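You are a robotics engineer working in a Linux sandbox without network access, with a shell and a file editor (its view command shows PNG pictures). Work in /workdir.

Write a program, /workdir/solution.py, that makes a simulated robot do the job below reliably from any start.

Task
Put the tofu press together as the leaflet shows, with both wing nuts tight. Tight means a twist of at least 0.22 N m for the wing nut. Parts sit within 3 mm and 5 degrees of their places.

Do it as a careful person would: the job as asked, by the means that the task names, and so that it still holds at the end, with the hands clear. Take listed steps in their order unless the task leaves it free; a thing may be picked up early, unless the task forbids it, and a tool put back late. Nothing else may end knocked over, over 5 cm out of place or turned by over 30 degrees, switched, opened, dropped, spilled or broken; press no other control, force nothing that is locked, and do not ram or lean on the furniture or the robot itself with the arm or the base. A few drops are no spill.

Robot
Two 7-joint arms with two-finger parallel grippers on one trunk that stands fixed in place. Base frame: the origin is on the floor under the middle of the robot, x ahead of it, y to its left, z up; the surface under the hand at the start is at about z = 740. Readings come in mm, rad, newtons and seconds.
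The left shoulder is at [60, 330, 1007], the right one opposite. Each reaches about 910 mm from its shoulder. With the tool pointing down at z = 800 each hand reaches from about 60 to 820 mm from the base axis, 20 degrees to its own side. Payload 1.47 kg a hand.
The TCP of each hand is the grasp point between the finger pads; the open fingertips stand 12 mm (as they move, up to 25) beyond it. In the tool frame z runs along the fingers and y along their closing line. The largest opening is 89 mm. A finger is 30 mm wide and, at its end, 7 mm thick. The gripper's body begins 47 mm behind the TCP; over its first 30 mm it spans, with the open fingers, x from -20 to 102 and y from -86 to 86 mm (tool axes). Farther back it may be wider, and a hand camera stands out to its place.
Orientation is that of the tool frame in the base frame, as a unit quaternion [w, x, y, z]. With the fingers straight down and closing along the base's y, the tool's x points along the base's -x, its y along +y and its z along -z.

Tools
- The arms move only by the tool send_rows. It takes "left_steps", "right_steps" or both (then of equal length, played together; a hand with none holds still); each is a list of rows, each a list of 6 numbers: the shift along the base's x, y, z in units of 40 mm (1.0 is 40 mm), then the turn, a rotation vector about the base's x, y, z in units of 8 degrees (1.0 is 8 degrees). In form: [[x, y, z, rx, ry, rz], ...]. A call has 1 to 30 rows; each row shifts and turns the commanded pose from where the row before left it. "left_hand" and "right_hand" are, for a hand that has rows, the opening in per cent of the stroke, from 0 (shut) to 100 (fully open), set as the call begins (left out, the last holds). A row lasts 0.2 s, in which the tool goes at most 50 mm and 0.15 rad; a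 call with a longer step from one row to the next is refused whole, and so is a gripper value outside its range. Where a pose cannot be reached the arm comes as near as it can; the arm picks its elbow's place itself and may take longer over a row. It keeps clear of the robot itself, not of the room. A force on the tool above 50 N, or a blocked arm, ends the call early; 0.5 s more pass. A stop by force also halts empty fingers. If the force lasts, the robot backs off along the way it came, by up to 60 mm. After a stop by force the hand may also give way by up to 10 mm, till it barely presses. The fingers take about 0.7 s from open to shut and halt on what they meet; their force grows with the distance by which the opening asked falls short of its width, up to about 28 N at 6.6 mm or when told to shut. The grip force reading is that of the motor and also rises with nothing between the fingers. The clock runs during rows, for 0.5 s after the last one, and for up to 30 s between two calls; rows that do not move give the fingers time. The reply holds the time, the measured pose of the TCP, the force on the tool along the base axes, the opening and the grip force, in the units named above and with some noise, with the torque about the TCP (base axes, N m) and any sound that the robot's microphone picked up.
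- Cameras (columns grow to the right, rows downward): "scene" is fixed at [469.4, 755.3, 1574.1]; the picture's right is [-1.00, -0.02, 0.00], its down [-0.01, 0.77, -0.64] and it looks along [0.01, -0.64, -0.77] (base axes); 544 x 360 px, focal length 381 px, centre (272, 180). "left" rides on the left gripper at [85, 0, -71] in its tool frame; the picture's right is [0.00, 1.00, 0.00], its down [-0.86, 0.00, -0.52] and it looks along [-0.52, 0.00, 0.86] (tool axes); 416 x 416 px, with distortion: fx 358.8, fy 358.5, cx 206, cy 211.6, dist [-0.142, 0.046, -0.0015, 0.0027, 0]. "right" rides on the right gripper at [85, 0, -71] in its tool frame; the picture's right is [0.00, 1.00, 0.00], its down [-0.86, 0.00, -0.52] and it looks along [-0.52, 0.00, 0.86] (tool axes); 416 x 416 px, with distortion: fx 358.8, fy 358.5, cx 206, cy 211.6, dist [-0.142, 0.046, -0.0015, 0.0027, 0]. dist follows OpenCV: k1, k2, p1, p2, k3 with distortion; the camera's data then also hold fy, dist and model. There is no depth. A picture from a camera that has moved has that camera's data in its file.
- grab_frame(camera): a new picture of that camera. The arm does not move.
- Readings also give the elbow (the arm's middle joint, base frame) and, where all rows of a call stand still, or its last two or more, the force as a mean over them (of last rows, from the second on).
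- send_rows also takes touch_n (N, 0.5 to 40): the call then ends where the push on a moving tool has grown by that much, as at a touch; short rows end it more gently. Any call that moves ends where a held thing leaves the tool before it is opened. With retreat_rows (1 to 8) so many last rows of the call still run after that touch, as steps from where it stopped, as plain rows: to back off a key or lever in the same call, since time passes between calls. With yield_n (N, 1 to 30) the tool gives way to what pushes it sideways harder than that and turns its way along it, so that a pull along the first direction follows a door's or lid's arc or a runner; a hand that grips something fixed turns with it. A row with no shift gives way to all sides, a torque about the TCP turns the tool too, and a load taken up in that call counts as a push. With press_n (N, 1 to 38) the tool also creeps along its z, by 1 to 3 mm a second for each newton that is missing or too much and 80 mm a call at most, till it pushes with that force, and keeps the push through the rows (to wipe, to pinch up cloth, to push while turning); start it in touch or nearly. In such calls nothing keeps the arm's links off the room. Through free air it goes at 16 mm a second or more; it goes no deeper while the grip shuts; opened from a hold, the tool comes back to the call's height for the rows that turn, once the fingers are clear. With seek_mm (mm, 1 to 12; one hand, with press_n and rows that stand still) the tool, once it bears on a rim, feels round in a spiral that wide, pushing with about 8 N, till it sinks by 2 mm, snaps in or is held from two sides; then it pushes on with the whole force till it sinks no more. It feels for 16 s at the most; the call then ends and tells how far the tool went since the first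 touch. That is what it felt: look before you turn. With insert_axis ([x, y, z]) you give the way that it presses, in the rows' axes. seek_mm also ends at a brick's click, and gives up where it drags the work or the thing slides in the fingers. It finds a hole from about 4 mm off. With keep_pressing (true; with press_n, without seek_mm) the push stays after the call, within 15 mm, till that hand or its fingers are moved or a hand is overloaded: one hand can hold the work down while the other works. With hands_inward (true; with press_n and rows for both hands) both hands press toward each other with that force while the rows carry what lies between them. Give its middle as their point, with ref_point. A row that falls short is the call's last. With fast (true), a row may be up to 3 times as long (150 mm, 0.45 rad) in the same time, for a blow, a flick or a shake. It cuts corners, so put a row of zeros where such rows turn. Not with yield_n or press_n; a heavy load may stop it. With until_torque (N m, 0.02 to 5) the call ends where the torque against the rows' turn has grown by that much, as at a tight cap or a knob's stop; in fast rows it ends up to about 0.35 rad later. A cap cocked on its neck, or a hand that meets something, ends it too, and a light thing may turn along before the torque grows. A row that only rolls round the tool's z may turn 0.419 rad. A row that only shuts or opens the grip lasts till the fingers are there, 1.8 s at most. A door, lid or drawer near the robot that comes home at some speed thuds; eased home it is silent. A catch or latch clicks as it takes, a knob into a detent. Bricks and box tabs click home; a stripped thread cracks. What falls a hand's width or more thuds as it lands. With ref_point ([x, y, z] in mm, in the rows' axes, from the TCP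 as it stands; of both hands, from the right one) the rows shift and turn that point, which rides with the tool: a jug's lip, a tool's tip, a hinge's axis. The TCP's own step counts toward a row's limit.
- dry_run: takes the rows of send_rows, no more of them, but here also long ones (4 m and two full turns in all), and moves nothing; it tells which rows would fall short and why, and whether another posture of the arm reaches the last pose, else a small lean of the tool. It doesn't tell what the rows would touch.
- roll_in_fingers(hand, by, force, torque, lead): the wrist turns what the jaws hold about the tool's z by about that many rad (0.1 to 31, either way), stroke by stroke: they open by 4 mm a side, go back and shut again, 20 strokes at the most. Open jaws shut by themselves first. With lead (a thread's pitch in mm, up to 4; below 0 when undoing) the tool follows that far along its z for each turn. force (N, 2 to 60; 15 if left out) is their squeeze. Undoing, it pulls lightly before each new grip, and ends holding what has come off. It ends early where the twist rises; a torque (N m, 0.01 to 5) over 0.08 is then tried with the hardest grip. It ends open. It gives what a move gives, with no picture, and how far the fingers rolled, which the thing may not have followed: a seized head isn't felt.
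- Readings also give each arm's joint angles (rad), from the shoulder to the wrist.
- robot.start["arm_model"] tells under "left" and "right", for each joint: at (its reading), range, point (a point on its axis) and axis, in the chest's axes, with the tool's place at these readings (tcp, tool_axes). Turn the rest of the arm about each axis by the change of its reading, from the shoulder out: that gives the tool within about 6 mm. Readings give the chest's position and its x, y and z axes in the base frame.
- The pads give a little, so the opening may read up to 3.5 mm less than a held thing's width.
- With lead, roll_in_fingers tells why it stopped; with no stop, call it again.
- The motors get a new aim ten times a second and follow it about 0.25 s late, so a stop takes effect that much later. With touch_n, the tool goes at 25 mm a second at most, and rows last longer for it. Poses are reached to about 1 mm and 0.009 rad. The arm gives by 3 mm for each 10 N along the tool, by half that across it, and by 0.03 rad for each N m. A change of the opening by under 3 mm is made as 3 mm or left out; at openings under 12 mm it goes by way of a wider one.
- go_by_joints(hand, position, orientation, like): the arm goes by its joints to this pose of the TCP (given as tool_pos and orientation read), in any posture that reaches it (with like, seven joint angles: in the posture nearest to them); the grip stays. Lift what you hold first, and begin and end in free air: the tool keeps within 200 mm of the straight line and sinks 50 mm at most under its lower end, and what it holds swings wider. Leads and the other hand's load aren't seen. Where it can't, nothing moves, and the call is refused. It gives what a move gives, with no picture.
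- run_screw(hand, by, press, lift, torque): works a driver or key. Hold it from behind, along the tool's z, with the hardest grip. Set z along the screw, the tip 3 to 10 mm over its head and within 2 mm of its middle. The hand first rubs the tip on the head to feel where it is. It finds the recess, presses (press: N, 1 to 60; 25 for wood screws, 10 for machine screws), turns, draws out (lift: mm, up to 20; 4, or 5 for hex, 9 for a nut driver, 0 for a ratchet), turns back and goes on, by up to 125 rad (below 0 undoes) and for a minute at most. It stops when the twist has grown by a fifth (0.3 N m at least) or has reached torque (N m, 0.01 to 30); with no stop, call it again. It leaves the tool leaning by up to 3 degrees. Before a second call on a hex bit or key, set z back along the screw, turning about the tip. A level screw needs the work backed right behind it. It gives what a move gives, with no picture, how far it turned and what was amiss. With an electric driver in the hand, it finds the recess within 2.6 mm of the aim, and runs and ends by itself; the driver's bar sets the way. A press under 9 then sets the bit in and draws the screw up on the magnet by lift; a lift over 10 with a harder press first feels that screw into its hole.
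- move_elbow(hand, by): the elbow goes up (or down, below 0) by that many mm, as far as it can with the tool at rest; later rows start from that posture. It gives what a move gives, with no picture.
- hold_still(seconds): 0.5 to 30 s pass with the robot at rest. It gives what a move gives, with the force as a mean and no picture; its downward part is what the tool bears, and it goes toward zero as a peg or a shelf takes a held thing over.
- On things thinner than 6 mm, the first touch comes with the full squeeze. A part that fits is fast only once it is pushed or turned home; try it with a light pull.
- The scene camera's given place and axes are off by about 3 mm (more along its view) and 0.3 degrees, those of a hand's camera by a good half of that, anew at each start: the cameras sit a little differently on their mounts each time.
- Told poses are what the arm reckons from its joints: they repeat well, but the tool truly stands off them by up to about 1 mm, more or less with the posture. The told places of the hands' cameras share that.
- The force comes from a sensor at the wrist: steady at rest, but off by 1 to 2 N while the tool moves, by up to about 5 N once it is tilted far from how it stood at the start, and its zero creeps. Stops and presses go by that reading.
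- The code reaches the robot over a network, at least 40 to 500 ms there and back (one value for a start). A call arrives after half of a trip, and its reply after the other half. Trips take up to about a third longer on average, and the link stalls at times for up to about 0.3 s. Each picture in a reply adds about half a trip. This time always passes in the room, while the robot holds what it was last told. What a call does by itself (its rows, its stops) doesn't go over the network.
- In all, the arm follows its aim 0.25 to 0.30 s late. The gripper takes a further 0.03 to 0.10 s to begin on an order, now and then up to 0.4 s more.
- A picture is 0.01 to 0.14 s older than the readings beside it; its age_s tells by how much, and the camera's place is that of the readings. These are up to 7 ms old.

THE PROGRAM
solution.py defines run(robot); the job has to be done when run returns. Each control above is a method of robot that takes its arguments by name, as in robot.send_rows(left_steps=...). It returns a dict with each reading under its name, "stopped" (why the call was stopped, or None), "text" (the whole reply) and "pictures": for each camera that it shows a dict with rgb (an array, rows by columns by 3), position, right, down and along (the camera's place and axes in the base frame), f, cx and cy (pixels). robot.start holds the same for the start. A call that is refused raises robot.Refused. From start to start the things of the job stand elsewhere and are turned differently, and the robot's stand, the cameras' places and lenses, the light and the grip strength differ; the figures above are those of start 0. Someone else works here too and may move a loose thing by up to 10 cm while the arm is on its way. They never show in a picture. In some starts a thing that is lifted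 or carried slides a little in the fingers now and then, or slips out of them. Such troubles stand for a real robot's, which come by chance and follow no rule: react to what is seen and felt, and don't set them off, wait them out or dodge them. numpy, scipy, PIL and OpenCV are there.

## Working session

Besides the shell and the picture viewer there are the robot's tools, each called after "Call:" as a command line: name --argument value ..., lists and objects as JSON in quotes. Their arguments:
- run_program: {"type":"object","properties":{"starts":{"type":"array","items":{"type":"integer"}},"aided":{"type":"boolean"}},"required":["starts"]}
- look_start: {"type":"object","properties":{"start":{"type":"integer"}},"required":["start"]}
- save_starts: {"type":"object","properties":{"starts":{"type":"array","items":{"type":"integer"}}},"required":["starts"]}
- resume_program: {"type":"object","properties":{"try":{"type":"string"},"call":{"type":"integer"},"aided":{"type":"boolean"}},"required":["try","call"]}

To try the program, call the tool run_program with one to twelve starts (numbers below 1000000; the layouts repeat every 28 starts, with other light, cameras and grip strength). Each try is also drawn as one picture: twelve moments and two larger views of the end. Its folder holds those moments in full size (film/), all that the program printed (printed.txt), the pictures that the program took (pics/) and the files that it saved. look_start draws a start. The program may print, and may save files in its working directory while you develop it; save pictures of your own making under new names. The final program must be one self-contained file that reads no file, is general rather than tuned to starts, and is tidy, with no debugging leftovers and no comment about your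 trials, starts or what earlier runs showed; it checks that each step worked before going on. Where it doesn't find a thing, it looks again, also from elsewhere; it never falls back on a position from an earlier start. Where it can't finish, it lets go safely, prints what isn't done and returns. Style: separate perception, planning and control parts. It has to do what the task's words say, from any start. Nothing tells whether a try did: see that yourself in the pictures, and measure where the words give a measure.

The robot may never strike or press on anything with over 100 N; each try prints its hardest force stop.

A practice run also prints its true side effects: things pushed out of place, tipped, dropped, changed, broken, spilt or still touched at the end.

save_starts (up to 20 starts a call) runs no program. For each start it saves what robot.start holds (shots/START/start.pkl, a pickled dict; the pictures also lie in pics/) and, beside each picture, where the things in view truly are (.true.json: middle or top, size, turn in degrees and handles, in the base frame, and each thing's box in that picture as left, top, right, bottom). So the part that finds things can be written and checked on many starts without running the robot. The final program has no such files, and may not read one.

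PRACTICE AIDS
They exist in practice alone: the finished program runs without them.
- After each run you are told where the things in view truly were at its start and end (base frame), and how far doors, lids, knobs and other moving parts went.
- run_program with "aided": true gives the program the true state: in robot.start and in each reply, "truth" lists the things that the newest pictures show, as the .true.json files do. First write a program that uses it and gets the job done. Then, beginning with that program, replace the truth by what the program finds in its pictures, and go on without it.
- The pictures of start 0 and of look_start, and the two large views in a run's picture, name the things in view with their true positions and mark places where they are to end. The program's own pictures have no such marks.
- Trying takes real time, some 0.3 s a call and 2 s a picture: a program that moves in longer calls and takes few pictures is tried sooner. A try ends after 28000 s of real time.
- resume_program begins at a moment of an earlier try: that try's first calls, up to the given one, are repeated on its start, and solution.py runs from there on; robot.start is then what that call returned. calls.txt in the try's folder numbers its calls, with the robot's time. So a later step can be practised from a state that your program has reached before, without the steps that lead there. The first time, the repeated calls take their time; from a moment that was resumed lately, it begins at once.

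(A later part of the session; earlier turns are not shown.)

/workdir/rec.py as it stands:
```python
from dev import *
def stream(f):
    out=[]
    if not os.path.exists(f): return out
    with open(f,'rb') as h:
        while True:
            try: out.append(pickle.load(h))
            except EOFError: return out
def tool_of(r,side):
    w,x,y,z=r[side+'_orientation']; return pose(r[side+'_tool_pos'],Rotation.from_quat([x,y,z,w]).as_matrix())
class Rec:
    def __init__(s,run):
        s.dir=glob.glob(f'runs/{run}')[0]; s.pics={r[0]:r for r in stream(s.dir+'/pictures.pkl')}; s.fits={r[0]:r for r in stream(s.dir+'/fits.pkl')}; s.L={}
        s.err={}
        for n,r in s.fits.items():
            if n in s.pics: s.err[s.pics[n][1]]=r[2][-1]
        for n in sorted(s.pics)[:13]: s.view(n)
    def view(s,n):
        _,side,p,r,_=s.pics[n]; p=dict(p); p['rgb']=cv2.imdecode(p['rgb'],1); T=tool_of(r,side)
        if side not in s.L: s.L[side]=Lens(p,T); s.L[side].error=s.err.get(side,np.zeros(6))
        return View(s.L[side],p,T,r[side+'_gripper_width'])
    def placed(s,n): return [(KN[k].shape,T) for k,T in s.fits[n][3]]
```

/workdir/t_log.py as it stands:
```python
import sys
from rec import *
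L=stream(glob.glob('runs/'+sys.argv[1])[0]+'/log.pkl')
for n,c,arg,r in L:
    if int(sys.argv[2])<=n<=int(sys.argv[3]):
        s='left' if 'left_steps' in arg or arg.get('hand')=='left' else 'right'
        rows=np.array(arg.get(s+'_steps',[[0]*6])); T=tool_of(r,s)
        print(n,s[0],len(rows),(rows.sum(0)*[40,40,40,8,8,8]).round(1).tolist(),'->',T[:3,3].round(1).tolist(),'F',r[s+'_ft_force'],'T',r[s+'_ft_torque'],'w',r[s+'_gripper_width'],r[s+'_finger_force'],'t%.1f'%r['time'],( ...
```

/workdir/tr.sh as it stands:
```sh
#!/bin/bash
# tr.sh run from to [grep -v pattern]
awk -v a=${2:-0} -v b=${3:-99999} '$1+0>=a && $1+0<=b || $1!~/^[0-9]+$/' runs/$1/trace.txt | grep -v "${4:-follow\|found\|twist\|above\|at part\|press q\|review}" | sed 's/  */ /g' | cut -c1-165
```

Call:
resume_program --try "015_start3" --call 473

```text
start 3: the program ran to its end; ended at 1796 s after 300 calls; force stops 0; side effects: none; picture: runs/016_start3/film.png
truly, at the start (base frame, mm): drain plate middle [505.0, 245.0, 765.0], turned -90.0 degrees; long wall middle [595.0, 245.0, 788.0], turned -90.0 degrees; long wall middle [675.0, 245.0, 788.0], turned -90.0 degrees; short wall middle [525.0, -295.0, 780.0], turned -90.0 degrees; short wall middle [600.0, -295.0, 780.0], turned -90.0 degrees; short wall middle [675.0, -295.0, 780.0], turned -90.0 degrees; pressing lid middle [473.0, -444.0, 791.0], turned -11.0 degrees; pressing lid middle [687.0, -440.0, 791.0], turned 103.0 degrees; press bar middle [675.0, -50.0, 763.0], turned -90.0 degrees; nylon washer middle [397.0, -60.0, 758.0], turned 174.0 degrees; nylon washer middle [411.0, 124.0, 758.0], turned 34.0 degrees; wing nut middle [596.0, -417.0, 762.0], turned 45.0 degrees; wing nut middle [455.0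, -350.0, 765.0], turned -90.0 degrees; press base middle [550.0, -50.0, 823.0], turned -90.0 degrees; tofu press board middle [550.0, -50.0, 753.0], turned -90.0 degrees
truly, at the end (base frame, mm): drain plate middle [551.0, -52.0, 780.0], turned -90.0 degrees; long wall middle [516.0, -51.0, 802.0], turned 90.0 degrees; long wall middle [586.0, -52.0, 802.0], turned 90.0 degrees; short wall middle [551.0, 27.0, 810.0], turned 180.0 degrees; short wall middle [551.0, -130.0, 810.0], turned 0.0 degrees; short wall middle [551.0, -52.0, 810.0], turned 180.0 degrees; pressing lid middle [552.0, -91.0, 821.0], turned 90.0 degrees; pressing lid middle [551.0, -12.0, 821.0], turned -90.0 degrees; press bar middle [551.0, -51.0, 867.0], turned 90.0 degrees; nylon washer middle [552.0, -176.0, 880.0], turned -90.0 degrees; nylon washer middle [551.0, 73.0, 879.0], turned 30.0 degrees; wing nut middle [552.0, 74.0, 894.0], turned -87.0 degrees; wing nut middle [551.0, -176.0, 895.0], turned 124.0 degrees
Trying again: the fingers closed to 15 mm on the wing nut.
The press is together and tight.
```

```bash
cd /workdir && ./tr.sh 016_start3 0 9999 "found\|press q\|review\|twist"; grep twist runs/016_start3/trace.txt | awk '{printf "%s:%s ",$1,$3}'
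```

```text
473 wing nut DOWN right cost 60.1 [598.1 -416.1 761.1] tilt 89.4 lean 35.0 30.4 w 41 skew 0 firm True to [609.9 248.5 766.7] 24.0
476 confirm [-0.3 0.3 0.1 0.6 0.5 -0.8] q 0.82 p 0.69 n 202
479 at part [-1.1 -0.1 -0.3 0.2 -0.3 0.1] False
486 gripped 14.8 41 (1.5 -0.90 4.5)
486 TROUBLE the fingers closed to 15 mm on the wing nut
498 inspect wing nut [598.5 -406.3 761.2] ((89 0.23 -0.19) (90 0.73 0.46) (90 0.74 0.46) (90 0.72 0.45))
498 wing nut DOWN right cost 80.3 [598.5 -406.3 761.2] tilt 90.2 lean 25.0 41.2 w 41 skew 0 firm True to [609.9 248.5 769.7] 24.0
502 confirm [-0.7 0.0 -0.0 0.3 0.6 -0.9] q 0.77 p 0.75 n 200
504 at part [-0.2 -0.3 -0.4 0.4 0.1 -0.3] False
512 gripped 41.2 41 (1.2 -0.80 3.9)
531 guess wing nut [608.0 247.0 766.0] q 0.64 p 0.40 n 583
539 inspect wing nut [607.9 247.4 764.8] ((0 0.76 0.82) (0 0.76 0.82) (0 0.76 0.82) (0 0.76 0.82))
539 wing nut SEAT left cost 6.5 [607.9 247.4 764.8] tilt 0.12 lean 0.12 0.11 w 15.5 skew 0 firm True to [551.0 74.1 894.1] 0.11
543 confirm [0.3 -0.4 -0.2 0.1 -0.1 -0.1] q 0.76 p 0.66 n 159
545 at part [-0.2 -0.6 -0.1 -0.1 0.3 -0.3] False
546 gripped 16.0 15.5 (0.10 0.00 0.20)
551 held q 0.66 275 [-0.5 0.1 -0.2 0.1 0.3 0.7] 2
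554 held q 0.66 272 [0.2 -0.1 -0.1 0.2 0.4 -0.1] 2
557 left 7.5 [0.3 0.4 -7.5 0.3 -0.2 -0.3]
559 turned 6.8 (-1.0 0.80 3.1) 0.03
561 pulled True 6.7 (0.50 -0.10 -0.40)
564 seated? q 0.71 159 [0.3 -0.0 6.0 -0.1 -0.3 -52.6]
566 seated? q 0.71 189 [0.5 0.5 6.4 0.5 -0.7 -52.9]
571 stroke 94.8 False 0 False (-3.0 1.4 0.00) 0.03 41.6
575 stroke 176.7 False 0 False (0.60 3.1 0.30) 0.03 41.6
579 stroke 180 False 0 False (-1.5 2.4 0.40) 0.03 41.6
583 stroke 179.8 False 0 False (1.7 2.7 -0.20) 0.03 41.6
587 stroke 180 False 0 False (0.90 2.8 -0.20) 0.04 41.6
591 stroke 179.9 False 0 False (0.30 3.1 0.00) 0.04 41.6
595 stroke 180 False 0 False (2.6 1.6 -0.10) 0.00 42.0
599 stroke 180 False 0 False (2.8 1.9 -0.40) 0.04 42.0
603 stroke 43.0 False 0 False (-1.2 2.4 0.30) 0.05 42.0
607 seated? q 0.70 189 [0.0 0.4 1.8 0.4 0.2 -8.2]
612 stroke 137.8 False 0 False (2.0 3.4 -0.20) 0.04 42.0
616 stroke 42.2 False 0 False (-1.2 2.4 0.30) 0.04 41.6
621 seated? q 0.73 196 [-0.2 0.4 1.4 0.1 -0.4 -22.2]
626 stroke 72.0 False 0 False (-2.1 -1.5 1.1) 0.04 41.6
630 stroke 108.0 False 0 False (-0.70 -0.50 0.00) 0.01 41.6
635 seated? q 0.71 187 [-0.0 0.4 1.3 0.3 -0.2 -8.6]
640 stroke 137.1 False 0 False (0.10 3.6 0.00) 0.04 41.6
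644 stroke 42.9 False 0 False (-1.2 2.3 0.00) 0.04 41.6
649 seated? q 0.75 189 [-0.2 0.4 1.0 -0.7 -0.1 -21.9]
656 stroke 72.7 False 0 False (-2.5 -1.3 0.60) 0.04 41.6
660 STOP stopped in row 9 (right hand): the torque grew by the amount asked; the commanded pose is now the measured one
667 stroke 35.8 True 14 True (-0.60 0.00 0.60) 0.45 41.6
672 seated? q 0.71 189 [-0.0 0.3 0.7 0.1 -0.1 -8.6]
680 stroke 137.5 False 0 False (1.1 3.2 0.00) 0.04 41.6
684 stroke 42.5 False 0 False (-2.0 2.3 0.20) 0.06 41.6
689 seated? q 0.73 190 [0.2 0.2 0.4 0.2 0.2 35.9]
694 STOP stopped in row 2 (right hand): the torque grew by the amount asked; the commanded pose is now the measured one
695 stroke 0.97 True 2 True (0.20 -0.30 -0.20) 0.37 41.6
700 seated? q 0.69 189 [-0.0 0.2 0.2 0.3 0.1 -8.2]
704 STOP stopped in row 23 (left hand): the torque grew by the amount asked; the commanded pose is now the measured one
719 stroke 100.9 True 30 False (0.50 -0.80 -0.20) 0.16 41.6
723 STOP stopped in row 2 (left hand): the torque grew by the amount asked; the commanded pose is now the measured one
738 stroke 0.46 True 30 False (-0.50 -0.10 0.00) 0.20 42.0
741 STOP stopped in row 2 (left hand): the torque grew by the amount asked; the commanded pose is now the measured one
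744 stroke 1.9 True 6 True (0.20 -0.70 -0.20) 0.44 42.0
749 seated? q 0.73 189 [0.2 0.3 0.2 0.5 0.4 34.4]
758 STOP stopped in row 2 (right hand): the torque grew by the amount asked; the commanded pose is now the measured one
759 stroke 0.52 True 2 True (0.50 0.60 -0.10) 0.39 42.0
770 end press bar 0.87 871 [0.6 -0.1 -0.2 0.1 0.1 0.4]
770 end drain plate 0.30 25 [-0.1 0.3 -0.0 0.0 0.0 0.0]
770 end long wall 0.86 568 [-0.2 0.1 0.1 0.1 -0.0 0.0]
770 end long wall 0.87 527 [-0.1 -0.2 0.0 0.1 -0.0 0.1]
770 end pressing lid 0.55 115 [-0.2 -0.7 0.2 0.0 0.3 0.8]
770 end pressing lid 0.51 114 [0.1 0.3 0.3 -0.0 0.2 0.4]
770 end short wall 0.83 394 [-0.5 -0.1 0.0 -0.0 0.1 -0.2]
770 end nylon washer 0.75 152 [0.2 -0.8 -0.3 0.0 0.5 0.0]
770 end nylon washer 0.76 184 [-0.2 0.8 -0.5 -0.4 -0.9 0.0]
770 end wing nut 0.75 662 [-0.1 0.1 0.0 0.1 0.3 34.4]
770 end short wall 0.83 404 [0.2 -0.0 0.0 0.1 0.0 0.0]
770 end short wall 0.83 418 [-0.2 -0.2 -0.0 0.0 -0.0 0.1]
770 end wing nut 0.75 733 [0.0 -0.2 -0.5 -0.3 -0.1 3.4]
661:0.17 662:0.23 663:0.21 664:0.05 665:0.33 666:0.32 667:0.44 695:0.35 705:0.09 706:0.10 707:0.11 708:0.13 709:0.14 710:0.12 711:0.15 712:0.13 713:0.16 714:0.16 715:0.16 716:0.13 717:0.15 718:0.13 719:0.15 724:0.18 725:0.16 726:0.14 727:0.19 728:0.17 729:0.19 730:0.23 731:0.19 732:0.19 733:0.21 734:0.18 735:0.21 736:0.20 737:0.22 738:0.19 742:0.24 743:0.25 744:0.43 759:0.37 
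```

View /workdir/runs/016_start3/film.png

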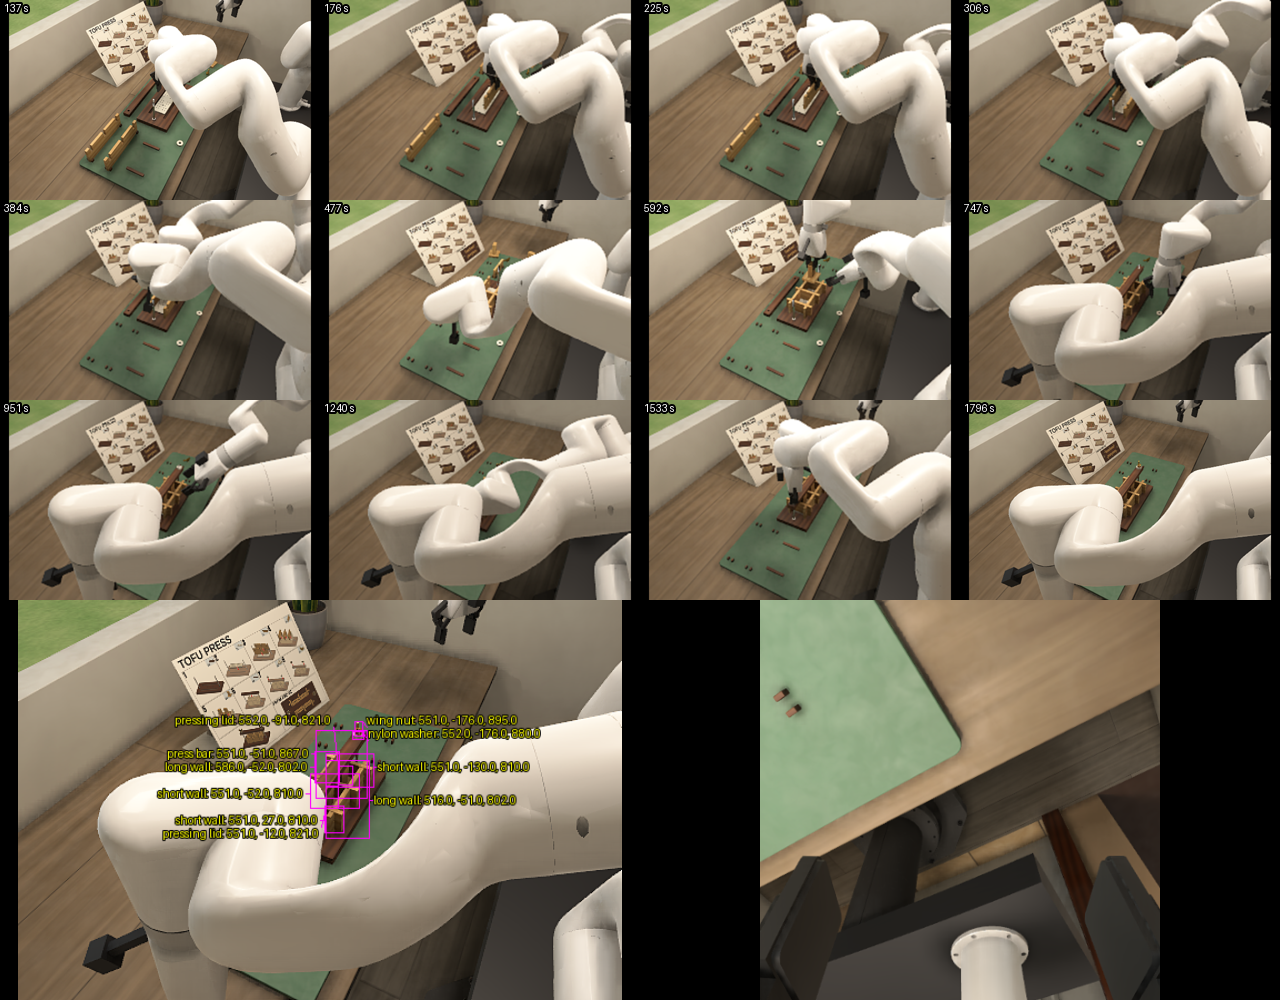

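```bash
cd /workdir && python t_log.py 016_start3 478 487 | cut -c1-200;  python t_log.py 016_start3 504 524 | cut -c1-200
```

```text
478 r 2 [0.1, -0.4, -0.3, -0.0, 0.1, 0.0] -> [620.5, -438.8, 813.7] F [0.5, -1.0, 0.1] T [0.1, 0.03, -0.02] w 54.7 0.1 t1167.8  {'touch_n': 6}
479 r 11 [-15.5, 15.9, -30.8, 0.0, 0.0, 0.0] -> [605.6, -422.6, 782.7] F [0.9, -1.0, 0.1] T [0.11, 0.06, 0.01] w 54.7 0.0 t1170.7  {'touch_n': 5}
480 r 2 [0.0, 0.0, 0.0, 0.0, 0.0, 0.0] -> [605.6, -422.7, 782.6] F [0.9, -1.0, 0.2] T [0.1, 0.06, 0.01] w 54.7 0.0 t1171.8  {}
481 r 3 [0.0, 0.0, -0.7, 0.0, 0.0, 0.0] -> [605.7, -422.7, 781.8] F [0.7, -1.3, 0.0] T [0.14, 0.07, -0.03] w 54.5 0.0 t1173.2  {}
482 r 3 [0.0, 0.0, -0.7, 0.0, 0.0, 0.0] -> [605.7, -422.7, 781.9] F [0.7, -1.3, 0.1] T [0.13, 0.06, -0.03] w 54.5 0.0 t1174.5  {}
483 r 3 [0.0, 0.0, -0.7, 0.0, 0.0, 0.0] -> [605.5, -422.6, 780.7] F [0.7, -1.1, 0.4] T [0.1, 0.04, -0.01] w 54.7 0.0 t1175.8  {}
484 r 3 [0.0, 0.0, -0.7, 0.0, 0.0, 0.0] -> [605.5, -422.7, 780.6] F [-0.1, -1.0, 2.8] T [0.17, 0.02, 0.01] w 54.7 0.0 t1177.2  {}
485 r 2 [0.0, 0.0, 1.2, 0.0, 0.0, 0.0] -> [605.5, -422.6, 780.7] F [0.6, -1.0, 0.7] T [0.12, 0.03, -0.02] w 54.7 0.2 t1178.4  {'touch_n': 30}
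486 r 3 [0.0, 0.0, 0.0, 0.0, 0.0, 0.0] -> [606.3, -422.5, 783.1] F [1.5, -0.9, 4.5] T [0.15, 0.02, -0.02] w 14.8 28.1 t1180.3  {'right_hand': 0.0}
487 l 3 [0.0, 0.0, 0.0, 0.0, 0.0, 0.0] -> [439.7, 490.9, 1015.3] F [0.4, 0.4, 0.1] T [-0.05, 0.06, -0.01] w 88.8 0.0 t1181.7  {}
504 r 11 [-16.2, -2.1, -34.3, 0.0, 0.0, 0.0] -> [602.5, -405.6, 784.1] F [0.9, -0.7, -0.5] T [0.08, 0.12, -0.06] w 54.7 0.0 t1220.0  {'touch_n': 5}
505 r 2 [0.0, 0.0, 0.0, 0.0, 0.0, 0.0] -> [602.5, -405.6, 784.1] F [0.8, -0.7, -0.6] T [0.08, 0.11, -0.06] w 54.7 0.1 t1221.1  {}
506 r 3 [0.0, 0.0, -0.7, 0.0, 0.0, 0.0] -> [602.3, -405.6, 783.0] F [0.6, -0.7, -0.3] T [0.09, 0.07, -0.05] w 54.7 0.0 t1222.5  {}
507 r 3 [0.0, 0.0, -0.7, 0.0, 0.0, 0.0] -> [602.3, -405.7, 783.0] F [0.6, -0.6, -0.4] T [0.07, 0.08, -0.05] w 54.7 0.0 t1223.8  {}
508 r 3 [0.0, 0.0, -0.7, 0.0, 0.0, 0.0] -> [602.5, -405.8, 782.1] F [1.0, -0.6, -0.4] T [0.06, 0.13, -0.05] w 54.7 0.0 t1225.2  {}
509 r 3 [0.0, 0.0, -0.7, 0.0, 0.0, 0.0] -> [602.4, -406.0, 781.0] F [1.0, -0.6, -0.5] T [0.06, 0.13, -0.05] w 54.7 0.0 t1226.6  {}
510 r 3 [0.0, 0.0, -0.7, 0.0, 0.0, 0.0] -> [602.3, -405.5, 780.2] F [0.9, -0.7, -0.4] T [0.08, 0.11, -0.06] w 54.7 0.1 t1227.9  {}
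511 r 3 [0.0, 0.0, -0.7, 0.0, 0.0, 0.0] -> [602.4, -405.5, 780.2] F [1.0, -0.6, -0.4] T [0.06, 0.12, -0.05] w 54.7 0.0 t1229.3  {}
512 r 3 [0.0, 0.0, 0.0, 0.0, 0.0, 0.0] -> [603.1, -406.0, 782.0] F [1.2, -0.8, 3.9] T [-0.01, 0.07, -0.04] w 41.2 27.6 t1230.8  {'right_hand': 0.0}
513 r 7 [0.0, 0.0, 20.0, 0.0, 0.0, 0.0] -> [602.7, -405.6, 799.3] F [0.7, -0.7, -0.4] T [0.08, 0.07, -0.05] w 41.2 27.8 t1233.0  {'touch_n': 7}
514 r 30 [-7.8, 649.9, 83.9, 13.9, -65.3, 5.4] -> [594.2, 243.8, 884.4] F [-0.6, -0.3, 1.2] T [-0.03, 0.05, 0.02] w 41.2 27.7 t1240.0  {}
515 r 2 [0.0, 0.0, -26.7, -0.0, 0.0, 0.0] -> [593.7, 242.4, 856.7] F [-0.7, 0.0, 0.8] T [-0.04, -0.01, -0.01] w 41.2 27.9 t1241.2  {}
516 r 9 [1.2, 1.9, -35.1, -0.4, -0.3, 0.4] -> [594.5, 244.5, 821.3] F [-0.6, 0.0, 0.5] T [-0.04, -0.03, 0.0] w 41.2 27.7 t1243.8  {'touch_n': 10}
517 r 18 [0.0, 0.0, -48.0, 0.0, 0.0, 0.0] -> [595.4, 245.0, 781.7] F [-1.0, -0.2, 1.5] T [-0.02, 0.01, 0.01] w 41.2 27.8 t1248.0 row 18 (right hand): the force on the tool change {'touch_n': 4}
518 r 2 [0.0, 0.0, 0.7, 0.0, 0.0, 0.0] -> [595.3, 244.8, 782.4] F [-0.7, 0.1, 0.9] T [-0.05, 0.02, -0.02] w 41.2 27.4 t1249.1  {'touch_n': 30}
519 r 3 [0.0, 0.0, 0.0, 0.0, 0.0, 0.0] -> [595.4, 244.9, 782.6] F [-0.8, 0.1, 1.1] T [-0.05, 0.0, -0.02] w 50.8 0.1 t1250.7  {'right_hand': 57.52808988764045}
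520 r 11 [-28.4, -8.0, 34.0, 0.0, 0.0, 0.0] -> [567.6, 237.0, 816.2] F [-0.4, -0.1, 0.6] T [-0.01, -0.01, 0.01] w 50.8 0.0 t1253.7  {'touch_n': 12}
521 r 30 [-117.0, -666.4, 198.8, 4.8, 40.6, -38.3] -> [450.9, -429.7, 1015.1] F [0.3, 0.0, -0.1] T [0.0, 0.01, 0.01] w 50.8 0.1 t1260.6  {}
522 r 5 [-10.6, -60.6, 0.0, -0.8, 3.3, -3.8] -> [440.2, -490.4, 1015.0] F [0.2, 0.2, -0.3] T [-0.04, 0.01, 0.01] w 50.8 0.0 t1262.3  {}
523 r 1 [0, 0, 0, 0, 0, 0] -> [440.4, -489.7, 1015.2] F [0.2, 0.1, 0.0] T [-0.02, 0.0, 0.0] w 50.8 0.0 t1264.3  {'hand': 'right', 'by': 200}
524 r 1 [0, 0, 0, 0, 0, 0] -> [440.5, -489.8, 1015.2] F [0.5, -0.3, -0.4] T [0.03, 0.05, 0.0] w 50.8 0.2 t1265.6  {'hand': 'right', 'position': [440.4, -489.7, 1015.2], 'orientation': [-0.001, 0.966, 
```

```bash
cd /workdir && wc -l src/*.py && cat build.py && cat tr.sh
```

```text
    96 src/a_geom.py
   137 src/b_shapes.py
   178 src/c_models.py
   380 src/d_vision.py
    82 src/e_scene.py
   206 src/f_read.py
    96 src/k_kin.py
    89 src/m_plan.py
   414 src/n_grasp.py
   234 src/p_control.py
   211 src/q_observe.py
   381 src/r_job.py
  2504 total
import glob,sys,re
dev=len(sys.argv)>1
s=''.join(open(f).read().rstrip()+'\n\n\n' for f in sorted(glob.glob('/workdir/src/[a-z]_*.py'))).rstrip()+'\n'
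if dev:
    s+=open('/workdir/devhooks.py').read()
    for f in sys.argv[2:]: s+='\n\n'+open(f).read()
else: s=''.join(l for l in s.splitlines(True) if not l.rstrip().endswith('#DEV'))
compile(s,'solution.py','exec'); open('/workdir/solution.py','w').write(s); print(len(s.splitlines()),'lines')
#!/bin/bash
# tr.sh run from to [grep -v pattern]
awk -v a=${2:-0} -v b=${3:-99999} '$1+0>=a && $1+0<=b || $1!~/^[0-9]+$/' runs/$1/trace.txt | grep -v "${4:-follow\|found\|twist\|above\|at part\|press q\|review}" | sed 's/  */ /g' | cut -c1-165
```

```bash
cd /workdir && cat src/r_job.py
```

```text
class Insertion:
    """Brings the part that an arm holds from above its seat into it, by sight and by feel."""

    def __init__(self, plan, mover, observer):
        self.arm, self.seat, self.rise = plan.arm, plan.seat, plan.rise
        self.mover, self.observer, self.scene = mover, observer, mover.scene
        self.on_base = inv(self.scene.base) @ plan.goal

    @property
    def place(self):
        return self.scene.base @ self.on_base

    def tool_at(self, height, aside=(0, 0)):
        return shifted(self.place, [*aside, height]) @ inv(self.arm.in_hand)

    def left(self, point=(0, 0, 0)):
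        """How far a point of the part still is above where it belongs."""
        self.arm.check_hold()
        return (apply(self.arm.tool @ self.arm.in_hand, point) - apply(self.place, point))[2]

    def line_up(self):
        """Bring the part close above its seat, with the other arm's camera watching from the side."""
        arm, low = self.arm, self.seat.entry + 8
        self.mover.travel(arm, self.tool_at(self.rise))
        self.mover.stand_by(arm.other, [self.tool_at(low), self.tool_at(0), backed(self.tool_at(0), 45)])
        for look in range(4):
            slid = self.observer.align(arm)
            if self.scene.obstacles().clearance(hand_shape(arm.width), [self.tool_at(self.depth() + 5)])[0] < 0:
                raise Trouble(f"the {self.seat.kind.name} has slid too far in the fingers")
            if look and slid < 3:
                return
            if slid > 8:
                arm.settle(self.tool_at(self.rise), 2)
            arm.settle(self.tool_at(low), 1.5)

    def depth(self):
        """How low to aim: past the seat, but short of it with a washer, since a push would tip the bar."""
        if self.seat.kind is not WASHER:
            return -3
        fingers = apply(self.tool_at(0), finger_shape(self.arm.width).corners())
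        return 1.5 + max(0, self.place[2, 3] - 4 - fingers[..., 2].min())

    def lower(self, spiral):
        """Go straight down, at a few spots close together and then feeling round; tells whether the part went in."""
        arm, seat = self.arm, self.seat
        ends = apply(arm.in_hand, 0.8 * np.outer((1, -1), X) * seat.kind.corners[:, 0].max())
        for aside in ((0, 0), (0, 0), (0.8, 0), (-0.8, 0), (0, 0.8), (0, -0.8)):
            arm.settle(self.tool_at(seat.entry + 2, aside), 0.35, ends, 5)
            arm.feel((self.depth() - self.left()) * Z, 4, 2)
            trace('   left', self.left(), offset(arm.tool @ arm.in_hand, self.place) * RD)  #DEV
            if self.left() < max(seat.entry - 5, seat.inside):
                break
        if self.left() > seat.inside and spiral:
            arm.send([STILL] * 3, press_n=9, seek_mm=spiral, insert_axis=[0, 0, -1])
            trace('   sought', self.left(), offset(arm.tool @ arm.in_hand, self.place) * RD, arm.read('ft_force'))  #DEV
            arm.feel(1.5 * Z, 30)
            return self.left() < seat.inside + 1.5
        return self.left() < seat.inside

    def lead_in(self):
        """Dip one corner of a long wall into its groove, slide it to the groove's end, and let the rest follow."""
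        arm, place = self.arm, self.place
        end = -np.sign(arm.tool[:3, 0] @ place[:3, 0])
        side = np.sign((self.scene.base[:3, 3] - place[:3, 3]) @ place[:3, 1])
        corner, along, inward = np.array([100 * end, 5 * side, -34]), end * place[:3, 0], side * place[:3, 1]

        def tool_at(back, out, height, pitch, roll):
            R = turn(np.cross(Z, along), pitch) @ turn(np.cross(Z, inward), roll) @ place[:3, :3]
            spot = apply(place, corner) - back * along - out * inward + height * Z
            return pose(spot, R) @ pose(-corner) @ inv(arm.in_hand)

        def follow(*stances):
            tools = [tool_at(*stance) for stance in stances]
            for a, b in zip(tools, tools[1:]):
                arm.creep(offset(a, b), 4, 0.9)
                show('follow')  #DEV

        def show(tag): trace('     ', tag, apply(inv(place) @ arm.tool @ arm.in_hand, corner) * [end, side, 1] - [100, 5, -34], logm((inv(place) @ arm.tool @ arm.in_hand)[:3, :3]) * [-side * 57.3, end * 57.3, 57.3], np.array(arm.read('ft_force')) @ np.array([along, inward, Z]).T, np.array(arm.read('ft_torque')) * 10)  #DEV
        arm.settle(tool_at(4, 3, 20, 4, 8), 0.8, apply(arm.in_hand, [corner]))
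        follow((4, 3, 20, 4, 8), (4, 3, 9.5, 4, 8))
        arm.probe(-4.2 * Z, 0.6)
        show('touch')  #DEV
        arm.probe(7 * inward, 1.1)
        show('side')  #DEV
        follow((4, 0, self.left(corner), 4, 8), (4, 0.5, 3.5, 4, 8), (4, 0.8, 3, 4, 0))
        if self.left(corner) > 5.5:
            return False
        arm.probe(8.4 * along, 1.1)
        show('end')  #DEV
        follow((0, 0, 3, 4, 0), (-0.8, 0, 1, 1, 0), (-0.8, 0, -2, 0, 0))
        trace('   left', self.left(), offset(arm.tool @ arm.in_hand, self.place) * RD)  #DEV
        return self.left() < self.seat.inside

    def start_thread(self):
        """Turn a nut that bears on its rod; tells whether the thread then holds it against a light pull."""
        arm = self.arm
        self.mover.park(arm.other)
        arm.roll(WINDING - arm.winding, 10, press_n=4, until_torque=0.25)
        trace('   turned', self.left(), arm.read('ft_force'), arm.twist())  #DEV
        arm.send([np.r_[1.2 * Z, 0, 0, 0], STILL])
        holds = arm.feel(5 * Z, 3.5, 0.7)
        trace('   pulled', holds, self.left(), arm.read('ft_force'))  #DEV
        return holds and arm.holds()

    def attempt(self, spiral):
        """Tells whether the part has gone in."""
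        self.line_up()
        if self.seat.kind is LONG_WALL:
            return self.lead_in()
        return self.lower(spiral) and (self.seat.kind is not NUT or self.start_thread())


class Handler:
    """Takes parts, passes them from hand to hand, puts them on their seats and sets them down."""

    def __init__(self, mover, observer):
        self.mover, self.observer, self.scene = mover, observer, mover.scene

    def grasp(self, part, plan):
        """Go the last bit to a part and close the fingers on it."""
        arm, grip, name = plan.arm, plan.grip, part.kind.name
        tool = part.pose @ grip.first
        touched = not arm.settle(backed(tool, 38)) or arm.creep(offset(backed(tool, 38), tool), 5, 4)
        trace('   at part', offset(arm.tool, tool) * RD, touched)  #DEV
        if touched and gap(arm.tool, tool)[0] > 3:
            raise Trouble(f"the fingers met something short of the {name}")
        if touched:
            arm.feel(-1.0 * tool[:3, 2], 30)
        if grip.grounded and arm.probe(-4.2 * Z, 0.8):
            arm.feel(1.2 * Z, 30)
        miss = apply(inv(arm.tool), tool[:3, 3]) * [1, 0, 1]
        arm.grip(0)
        trace('   gripped', arm.width, grip.width, arm.read('ft_force'))  #DEV
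        if not (-4 < arm.width - grip.width < 3 if grip.firm else arm.width > 1.5):
            raise Trouble(f"the fingers closed to {arm.width:.0f} mm on the {name}")
        arm.held, arm.in_hand, arm.held_width, part.held = part, shifted(inv(grip.hold), miss), arm.width, True

    def pick(self, part, plan):
        arm = plan.arm
        part.failed.append((arm, plan.grip.hold))
        self.mover.travel(arm, backed(part.pose @ plan.grip.first, STAND_OFF), width=plan.opening)
        self.observer.confirm(part, arm)
        part.inspected = False
        self.grasp(part, plan)
        stuck = arm.feel(20 * Z, 7, 4)
        arm.check_hold()
        if stuck:
            self.let_go(arm)
            raise Trouble(f"the {part.kind.name} does not come up")
        inject(self, arm)  #DEV

    def pass_over(self, part, plan):
        """Hold a part out with one hand and take it with the other."""
        giver, taker = plan.giver.arm, plan.arm
        self.mover.travel(giver, plan.giver.goal @ inv(giver.in_hand))
        self.observer.check_grasp(giver, [giver.look()])
        giver.settle(plan.giver.goal @ inv(giver.in_hand), 2)
        part.failed.append((taker, plan.grip.hold))
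        self.mover.travel(taker, backed(plan.giver.goal @ plan.grip.hold, STAND_OFF), True, plan.opening)
        self.observer.confirm_held(giver, taker)
        self.grasp(part, plan)
        self.let_go(giver)
        part.held = True
        taker.check_hold()

    def let_go(self, arm, spare=10):
        """Open the fingers a little and draw them off the part."""
        part, arm.held = arm.held, None
        part.pose, part.held = arm.tool @ arm.in_hand, False
        arm.grip(arm.held_width + spare)
        arm.feel(-45 * arm.tool[:3, 2], 12, 5)

    def seat(self, plan):
        arm, part, insertion = plan.arm, plan.arm.held, Insertion(plan, self.mover, self.observer)
        for spiral in (0, 0, 2, 3.5):
            if insertion.attempt(spiral):
                break
            self.withdraw(arm)
        else:
            raise Trouble(f"the {part.kind.name} does not go in")
        self.let_go(arm)
        if part.kind is not NUT:
            part.pose = insertion.place
        if not self.observer.is_seated(part, plan.seat, arm):
            raise Trouble(f"the {part.kind.name} is not on its seat")

    def set_down(self, plan):
        arm, part = plan.arm, plan.arm.held
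        self.mover.travel(arm, raised(plan.goal, plan.rise) @ inv(arm.in_hand))
        if arm.feel(-(plan.rise + 8) * Z, 4):
            arm.feel(0.7 * Z, 30)
        self.let_go(arm, 10 if plan.grip.firm else max(10, 52 - arm.held_width))
        self.observer.relocate(part)

    def withdraw(self, arm):
        """Draw the hand out into the open: upward with a part, else back along the fingers."""
        for _ in range(5):
            if self.mover.obstacles(arm, beside=True).clearance(arm.shape(), [arm.tool])[0] > 12:
                return
            arm.feel(18 * (Z if arm.held else -arm.tool[:3, 2]), 20, 5)

    def recover(self):
        """Free the hands after a step that went wrong, and find what they have lost."""
        lost = []
        for arm in self.mover.arms:
            arm.send([STILL] * 3)
            if arm.held and not arm.holds():
                lost.append((arm.held, arm.tool[:3, 3]))
                arm.held = None
            if not arm.held:
                if arm.read("finger_force") > 5 and arm.width > 1.5:
                    arm.grip(arm.width + 10)
                self.withdraw(arm)
        for arm in self.mover.arms:
            if arm.held:
                self.withdraw(arm)
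                self.set_down(plan_putting_back(self.scene, arm, self.mover.obstacles(arm)))
        for part, spot in lost:
            if part.held:
                self.observer.relocate(part, spot)
        if self.observer.press_in_doubt:
            self.observer.find_press()


class Screwer:
    """Turns a nut by the tips of its wings, half a turn at a stroke."""

    TIGHT, OPENING = 0.33, 58   # N m, with room to spare over the 0.22 asked for; mm

    def __init__(self, mover, observer):
        self.mover, self.observer, self.scene = mover, observer, mover.scene

    def approach(self, nut):
        arm, tool = plan_turning(nut.pose, self.mover.arms, self.scene.obstacles([nut]))
        hold = inv(nut.pose) @ tool
        self.mover.travel(arm, backed(tool, 25), width=self.OPENING)
        if not self.observer.is_seated(nut, nut.seat, arm):
            raise Trouble("the wing nut is not on its rod")
        self.mover.travel(arm, backed(nut.pose @ hold, 25), width=self.OPENING)
        if not arm.settle(nut.pose @ hold, 0.4, tries=6):
            raise Trouble("the fingers met something at the wing nut")
        return arm

    def snug(self, arm, zero):
        """Go on in small steps; gives how far they went and whether the nut is tight."""
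        for steps in range(1, 16):
            arm.roll(2, 3)
            trace('      twist', arm.twist() - zero)  #DEV
            if arm.twist() - zero > self.TIGHT:
                return 2 * steps, True
        return 2 * steps, False

    def turn(self, nut, degrees, per_row):
        """Turn a nut down by so much, or until it is tight; gives how far it went and whether it is."""
        arm, done, tight = self.approach(nut), 0, False
        while done < degrees - 1 and not tight:
            if arm.winding > WINDING - 63:
                arm.roll(-180, 20)
            zero = arm.twist()
            arm.grip(0)
            if not 37 < arm.width < 45:
                raise Trouble("the fingers missed the wings")
            went, stopped = arm.roll(min(180, degrees - done, WINDING - arm.winding), per_row, until_torque=0.13)
            more, tight = self.snug(arm, zero) if stopped else (0, False)
            trace('   stroke', went, stopped, more, tight, arm.read('ft_force'), arm.twist(), arm.width)  #DEV
            done, sunk = done + went + more, THREAD_PITCH * (went + more) / 360
            nut.on_base = raised(nut.on_base, -sunk) @ pose(R=turn(Z, -went - more))
            arm.send([np.r_[-sunk * Z, 0, 0, 0], STILL, STILL], self.OPENING)
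        self.scene.move_base(self.scene.base)
        arm.feel(25 * Z, 12, 5)
        return done, tight


# ======================================================================================
# The job.
# ======================================================================================
class Job:
    ATTEMPTS = 10

    def __init__(self, robot):
        self.scene = Scene()
        self.mover = Mover(robot, self.scene)
        self.observer = Observer(self.mover)
        self.handler = Handler(self.mover, self.observer)
        self.screwer = Screwer(self.mover, self.observer)
        self.tight = False

    def persist(self, step, *arguments):
        """Repeat a step until it tells that it is done, getting out of trouble in between."""
        troubled = False
        for _ in range(self.ATTEMPTS):
            try:
                if troubled:
                    self.handler.recover()
                troubled = False
                checkpoint(self)  #DEV
                if step(*arguments):
                    return
            except Exception as trouble:
                print(f"Trying again: {trouble}.")
                trace('TROUBLE', trouble if isinstance(trouble, Trouble) else __import__('traceback').format_exc())  #DEV
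                troubled = True
        raise Trouble("a step failed again and again")

    def bring(self, kind):
        """Bring a part of this kind to a seat, or at least nearer to it."""
        if not self.scene.loose(kind):
            self.observer.hunt(kind)
        for part in self.scene.loose(kind):
            if kind.small and not part.inspected:
                self.observer.inspect(part)
        plan, part = plan_next(self.scene, kind, self.mover.arms, self.mover.obstacles_without)
        trace(kind.name, 'SEAT' if plan.seat else 'DOWN', plan.arm.side, 'cost', plan.cost, part.pose[:3, 3], 'tilt', angle(part.pose[:3, 2], Z), 'lean', angle((part.pose @ plan.grip.first)[:3, 2], -Z), angle((plan.goal @ plan.grip.hold)[:3, 2], -Z), 'w', plan.grip.width, 'skew', plan.grip.skew, 'firm', plan.grip.firm, 'to', plan.goal[:3, 3], angle(plan.goal[:3, 2], Z))  #DEV
        self.handler.pick(part, plan.giver or plan)
        if plan.giver:
            trace('   PASS at', plan.giver.goal[:3, 3], 'giver cost', plan.giver.cost, 'leans', angle((plan.giver.goal @ plan.giver.grip.hold)[:3, 2], -Z), angle((plan.giver.goal @ plan.grip.hold)[:3, 2], -Z))  #DEV
            self.handler.pass_over(part, plan)
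        if plan.seat:
            self.handler.seat(plan)
        else:
            self.handler.set_down(plan)
        return bool(plan.seat)

    def run_down(self, nut):
        """Spin a nut down to just above its washer; further alone, it would tip the bar."""
        above = nut.on_base[2, 3] - nut.seat.pose[2, 3] - 1.2
        if above > 0.3:
            self.screwer.turn(nut, 360 * above / THREAD_PITCH, 20)
        nut.run_down = True
        return True

    def tighten(self):
        """Tighten the nuts by turns, until one is found still tight after the other was made so."""
        other_tight = False
        for nut in self.scene.seated(NUT)[::-1] * 12:
            turned, tight = self.screwer.turn(nut, 180, 5)
            self.tight, other_tight = tight and other_tight and turned < 30, tight
            if self.tight:
                break
        return self.tight

    def advance(self):
        """Take the next step that the state of the press calls for; tells whether it got done."""
        for nut in self.scene.seated(NUT):
            if not nut.run_down:
                return self.run_down(nut)
        for seat in SEATS:
            if seat in self.scene.free_seats(seat.kind):
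                return self.bring(seat.kind)
        return self.tighten()

    def do(self):
        self.persist(self.observer.survey)
        for _ in range(2 * len(SEATS)):
            if not self.tight:
                self.persist(self.advance)
        for part in self.observer.misplaced():
            print(f"Not done: a {part.kind.name} seems to be off its place.")

    def leave(self):
        """Let go of everything and take the hands out of the way."""
        for step in [self.handler.recover] + [functools.partial(self.mover.park, arm) for arm in self.mover.arms]:
            try:
                step()
            except Exception as trouble:
                print(f"While leaving: {trouble}.")

    def undone(self):
        empty = [seat.kind.name for seat in SEATS if seat in self.scene.free_seats(seat.kind)]
        return [f"a {name} is not in place" for name in empty] + ["the wing nuts are not tight"] * (not self.tight)


def run(robot):
    job = Job(robot)
    restore(job)  #DEV
    try:
        job.do()
    except Trouble as trouble:
        print(f"Giving up: {trouble}.")
    job.leave()
    print("Not done: " + "; ".join(job.undone()) + "." if job.undone() else "The press is together and tight.")
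```

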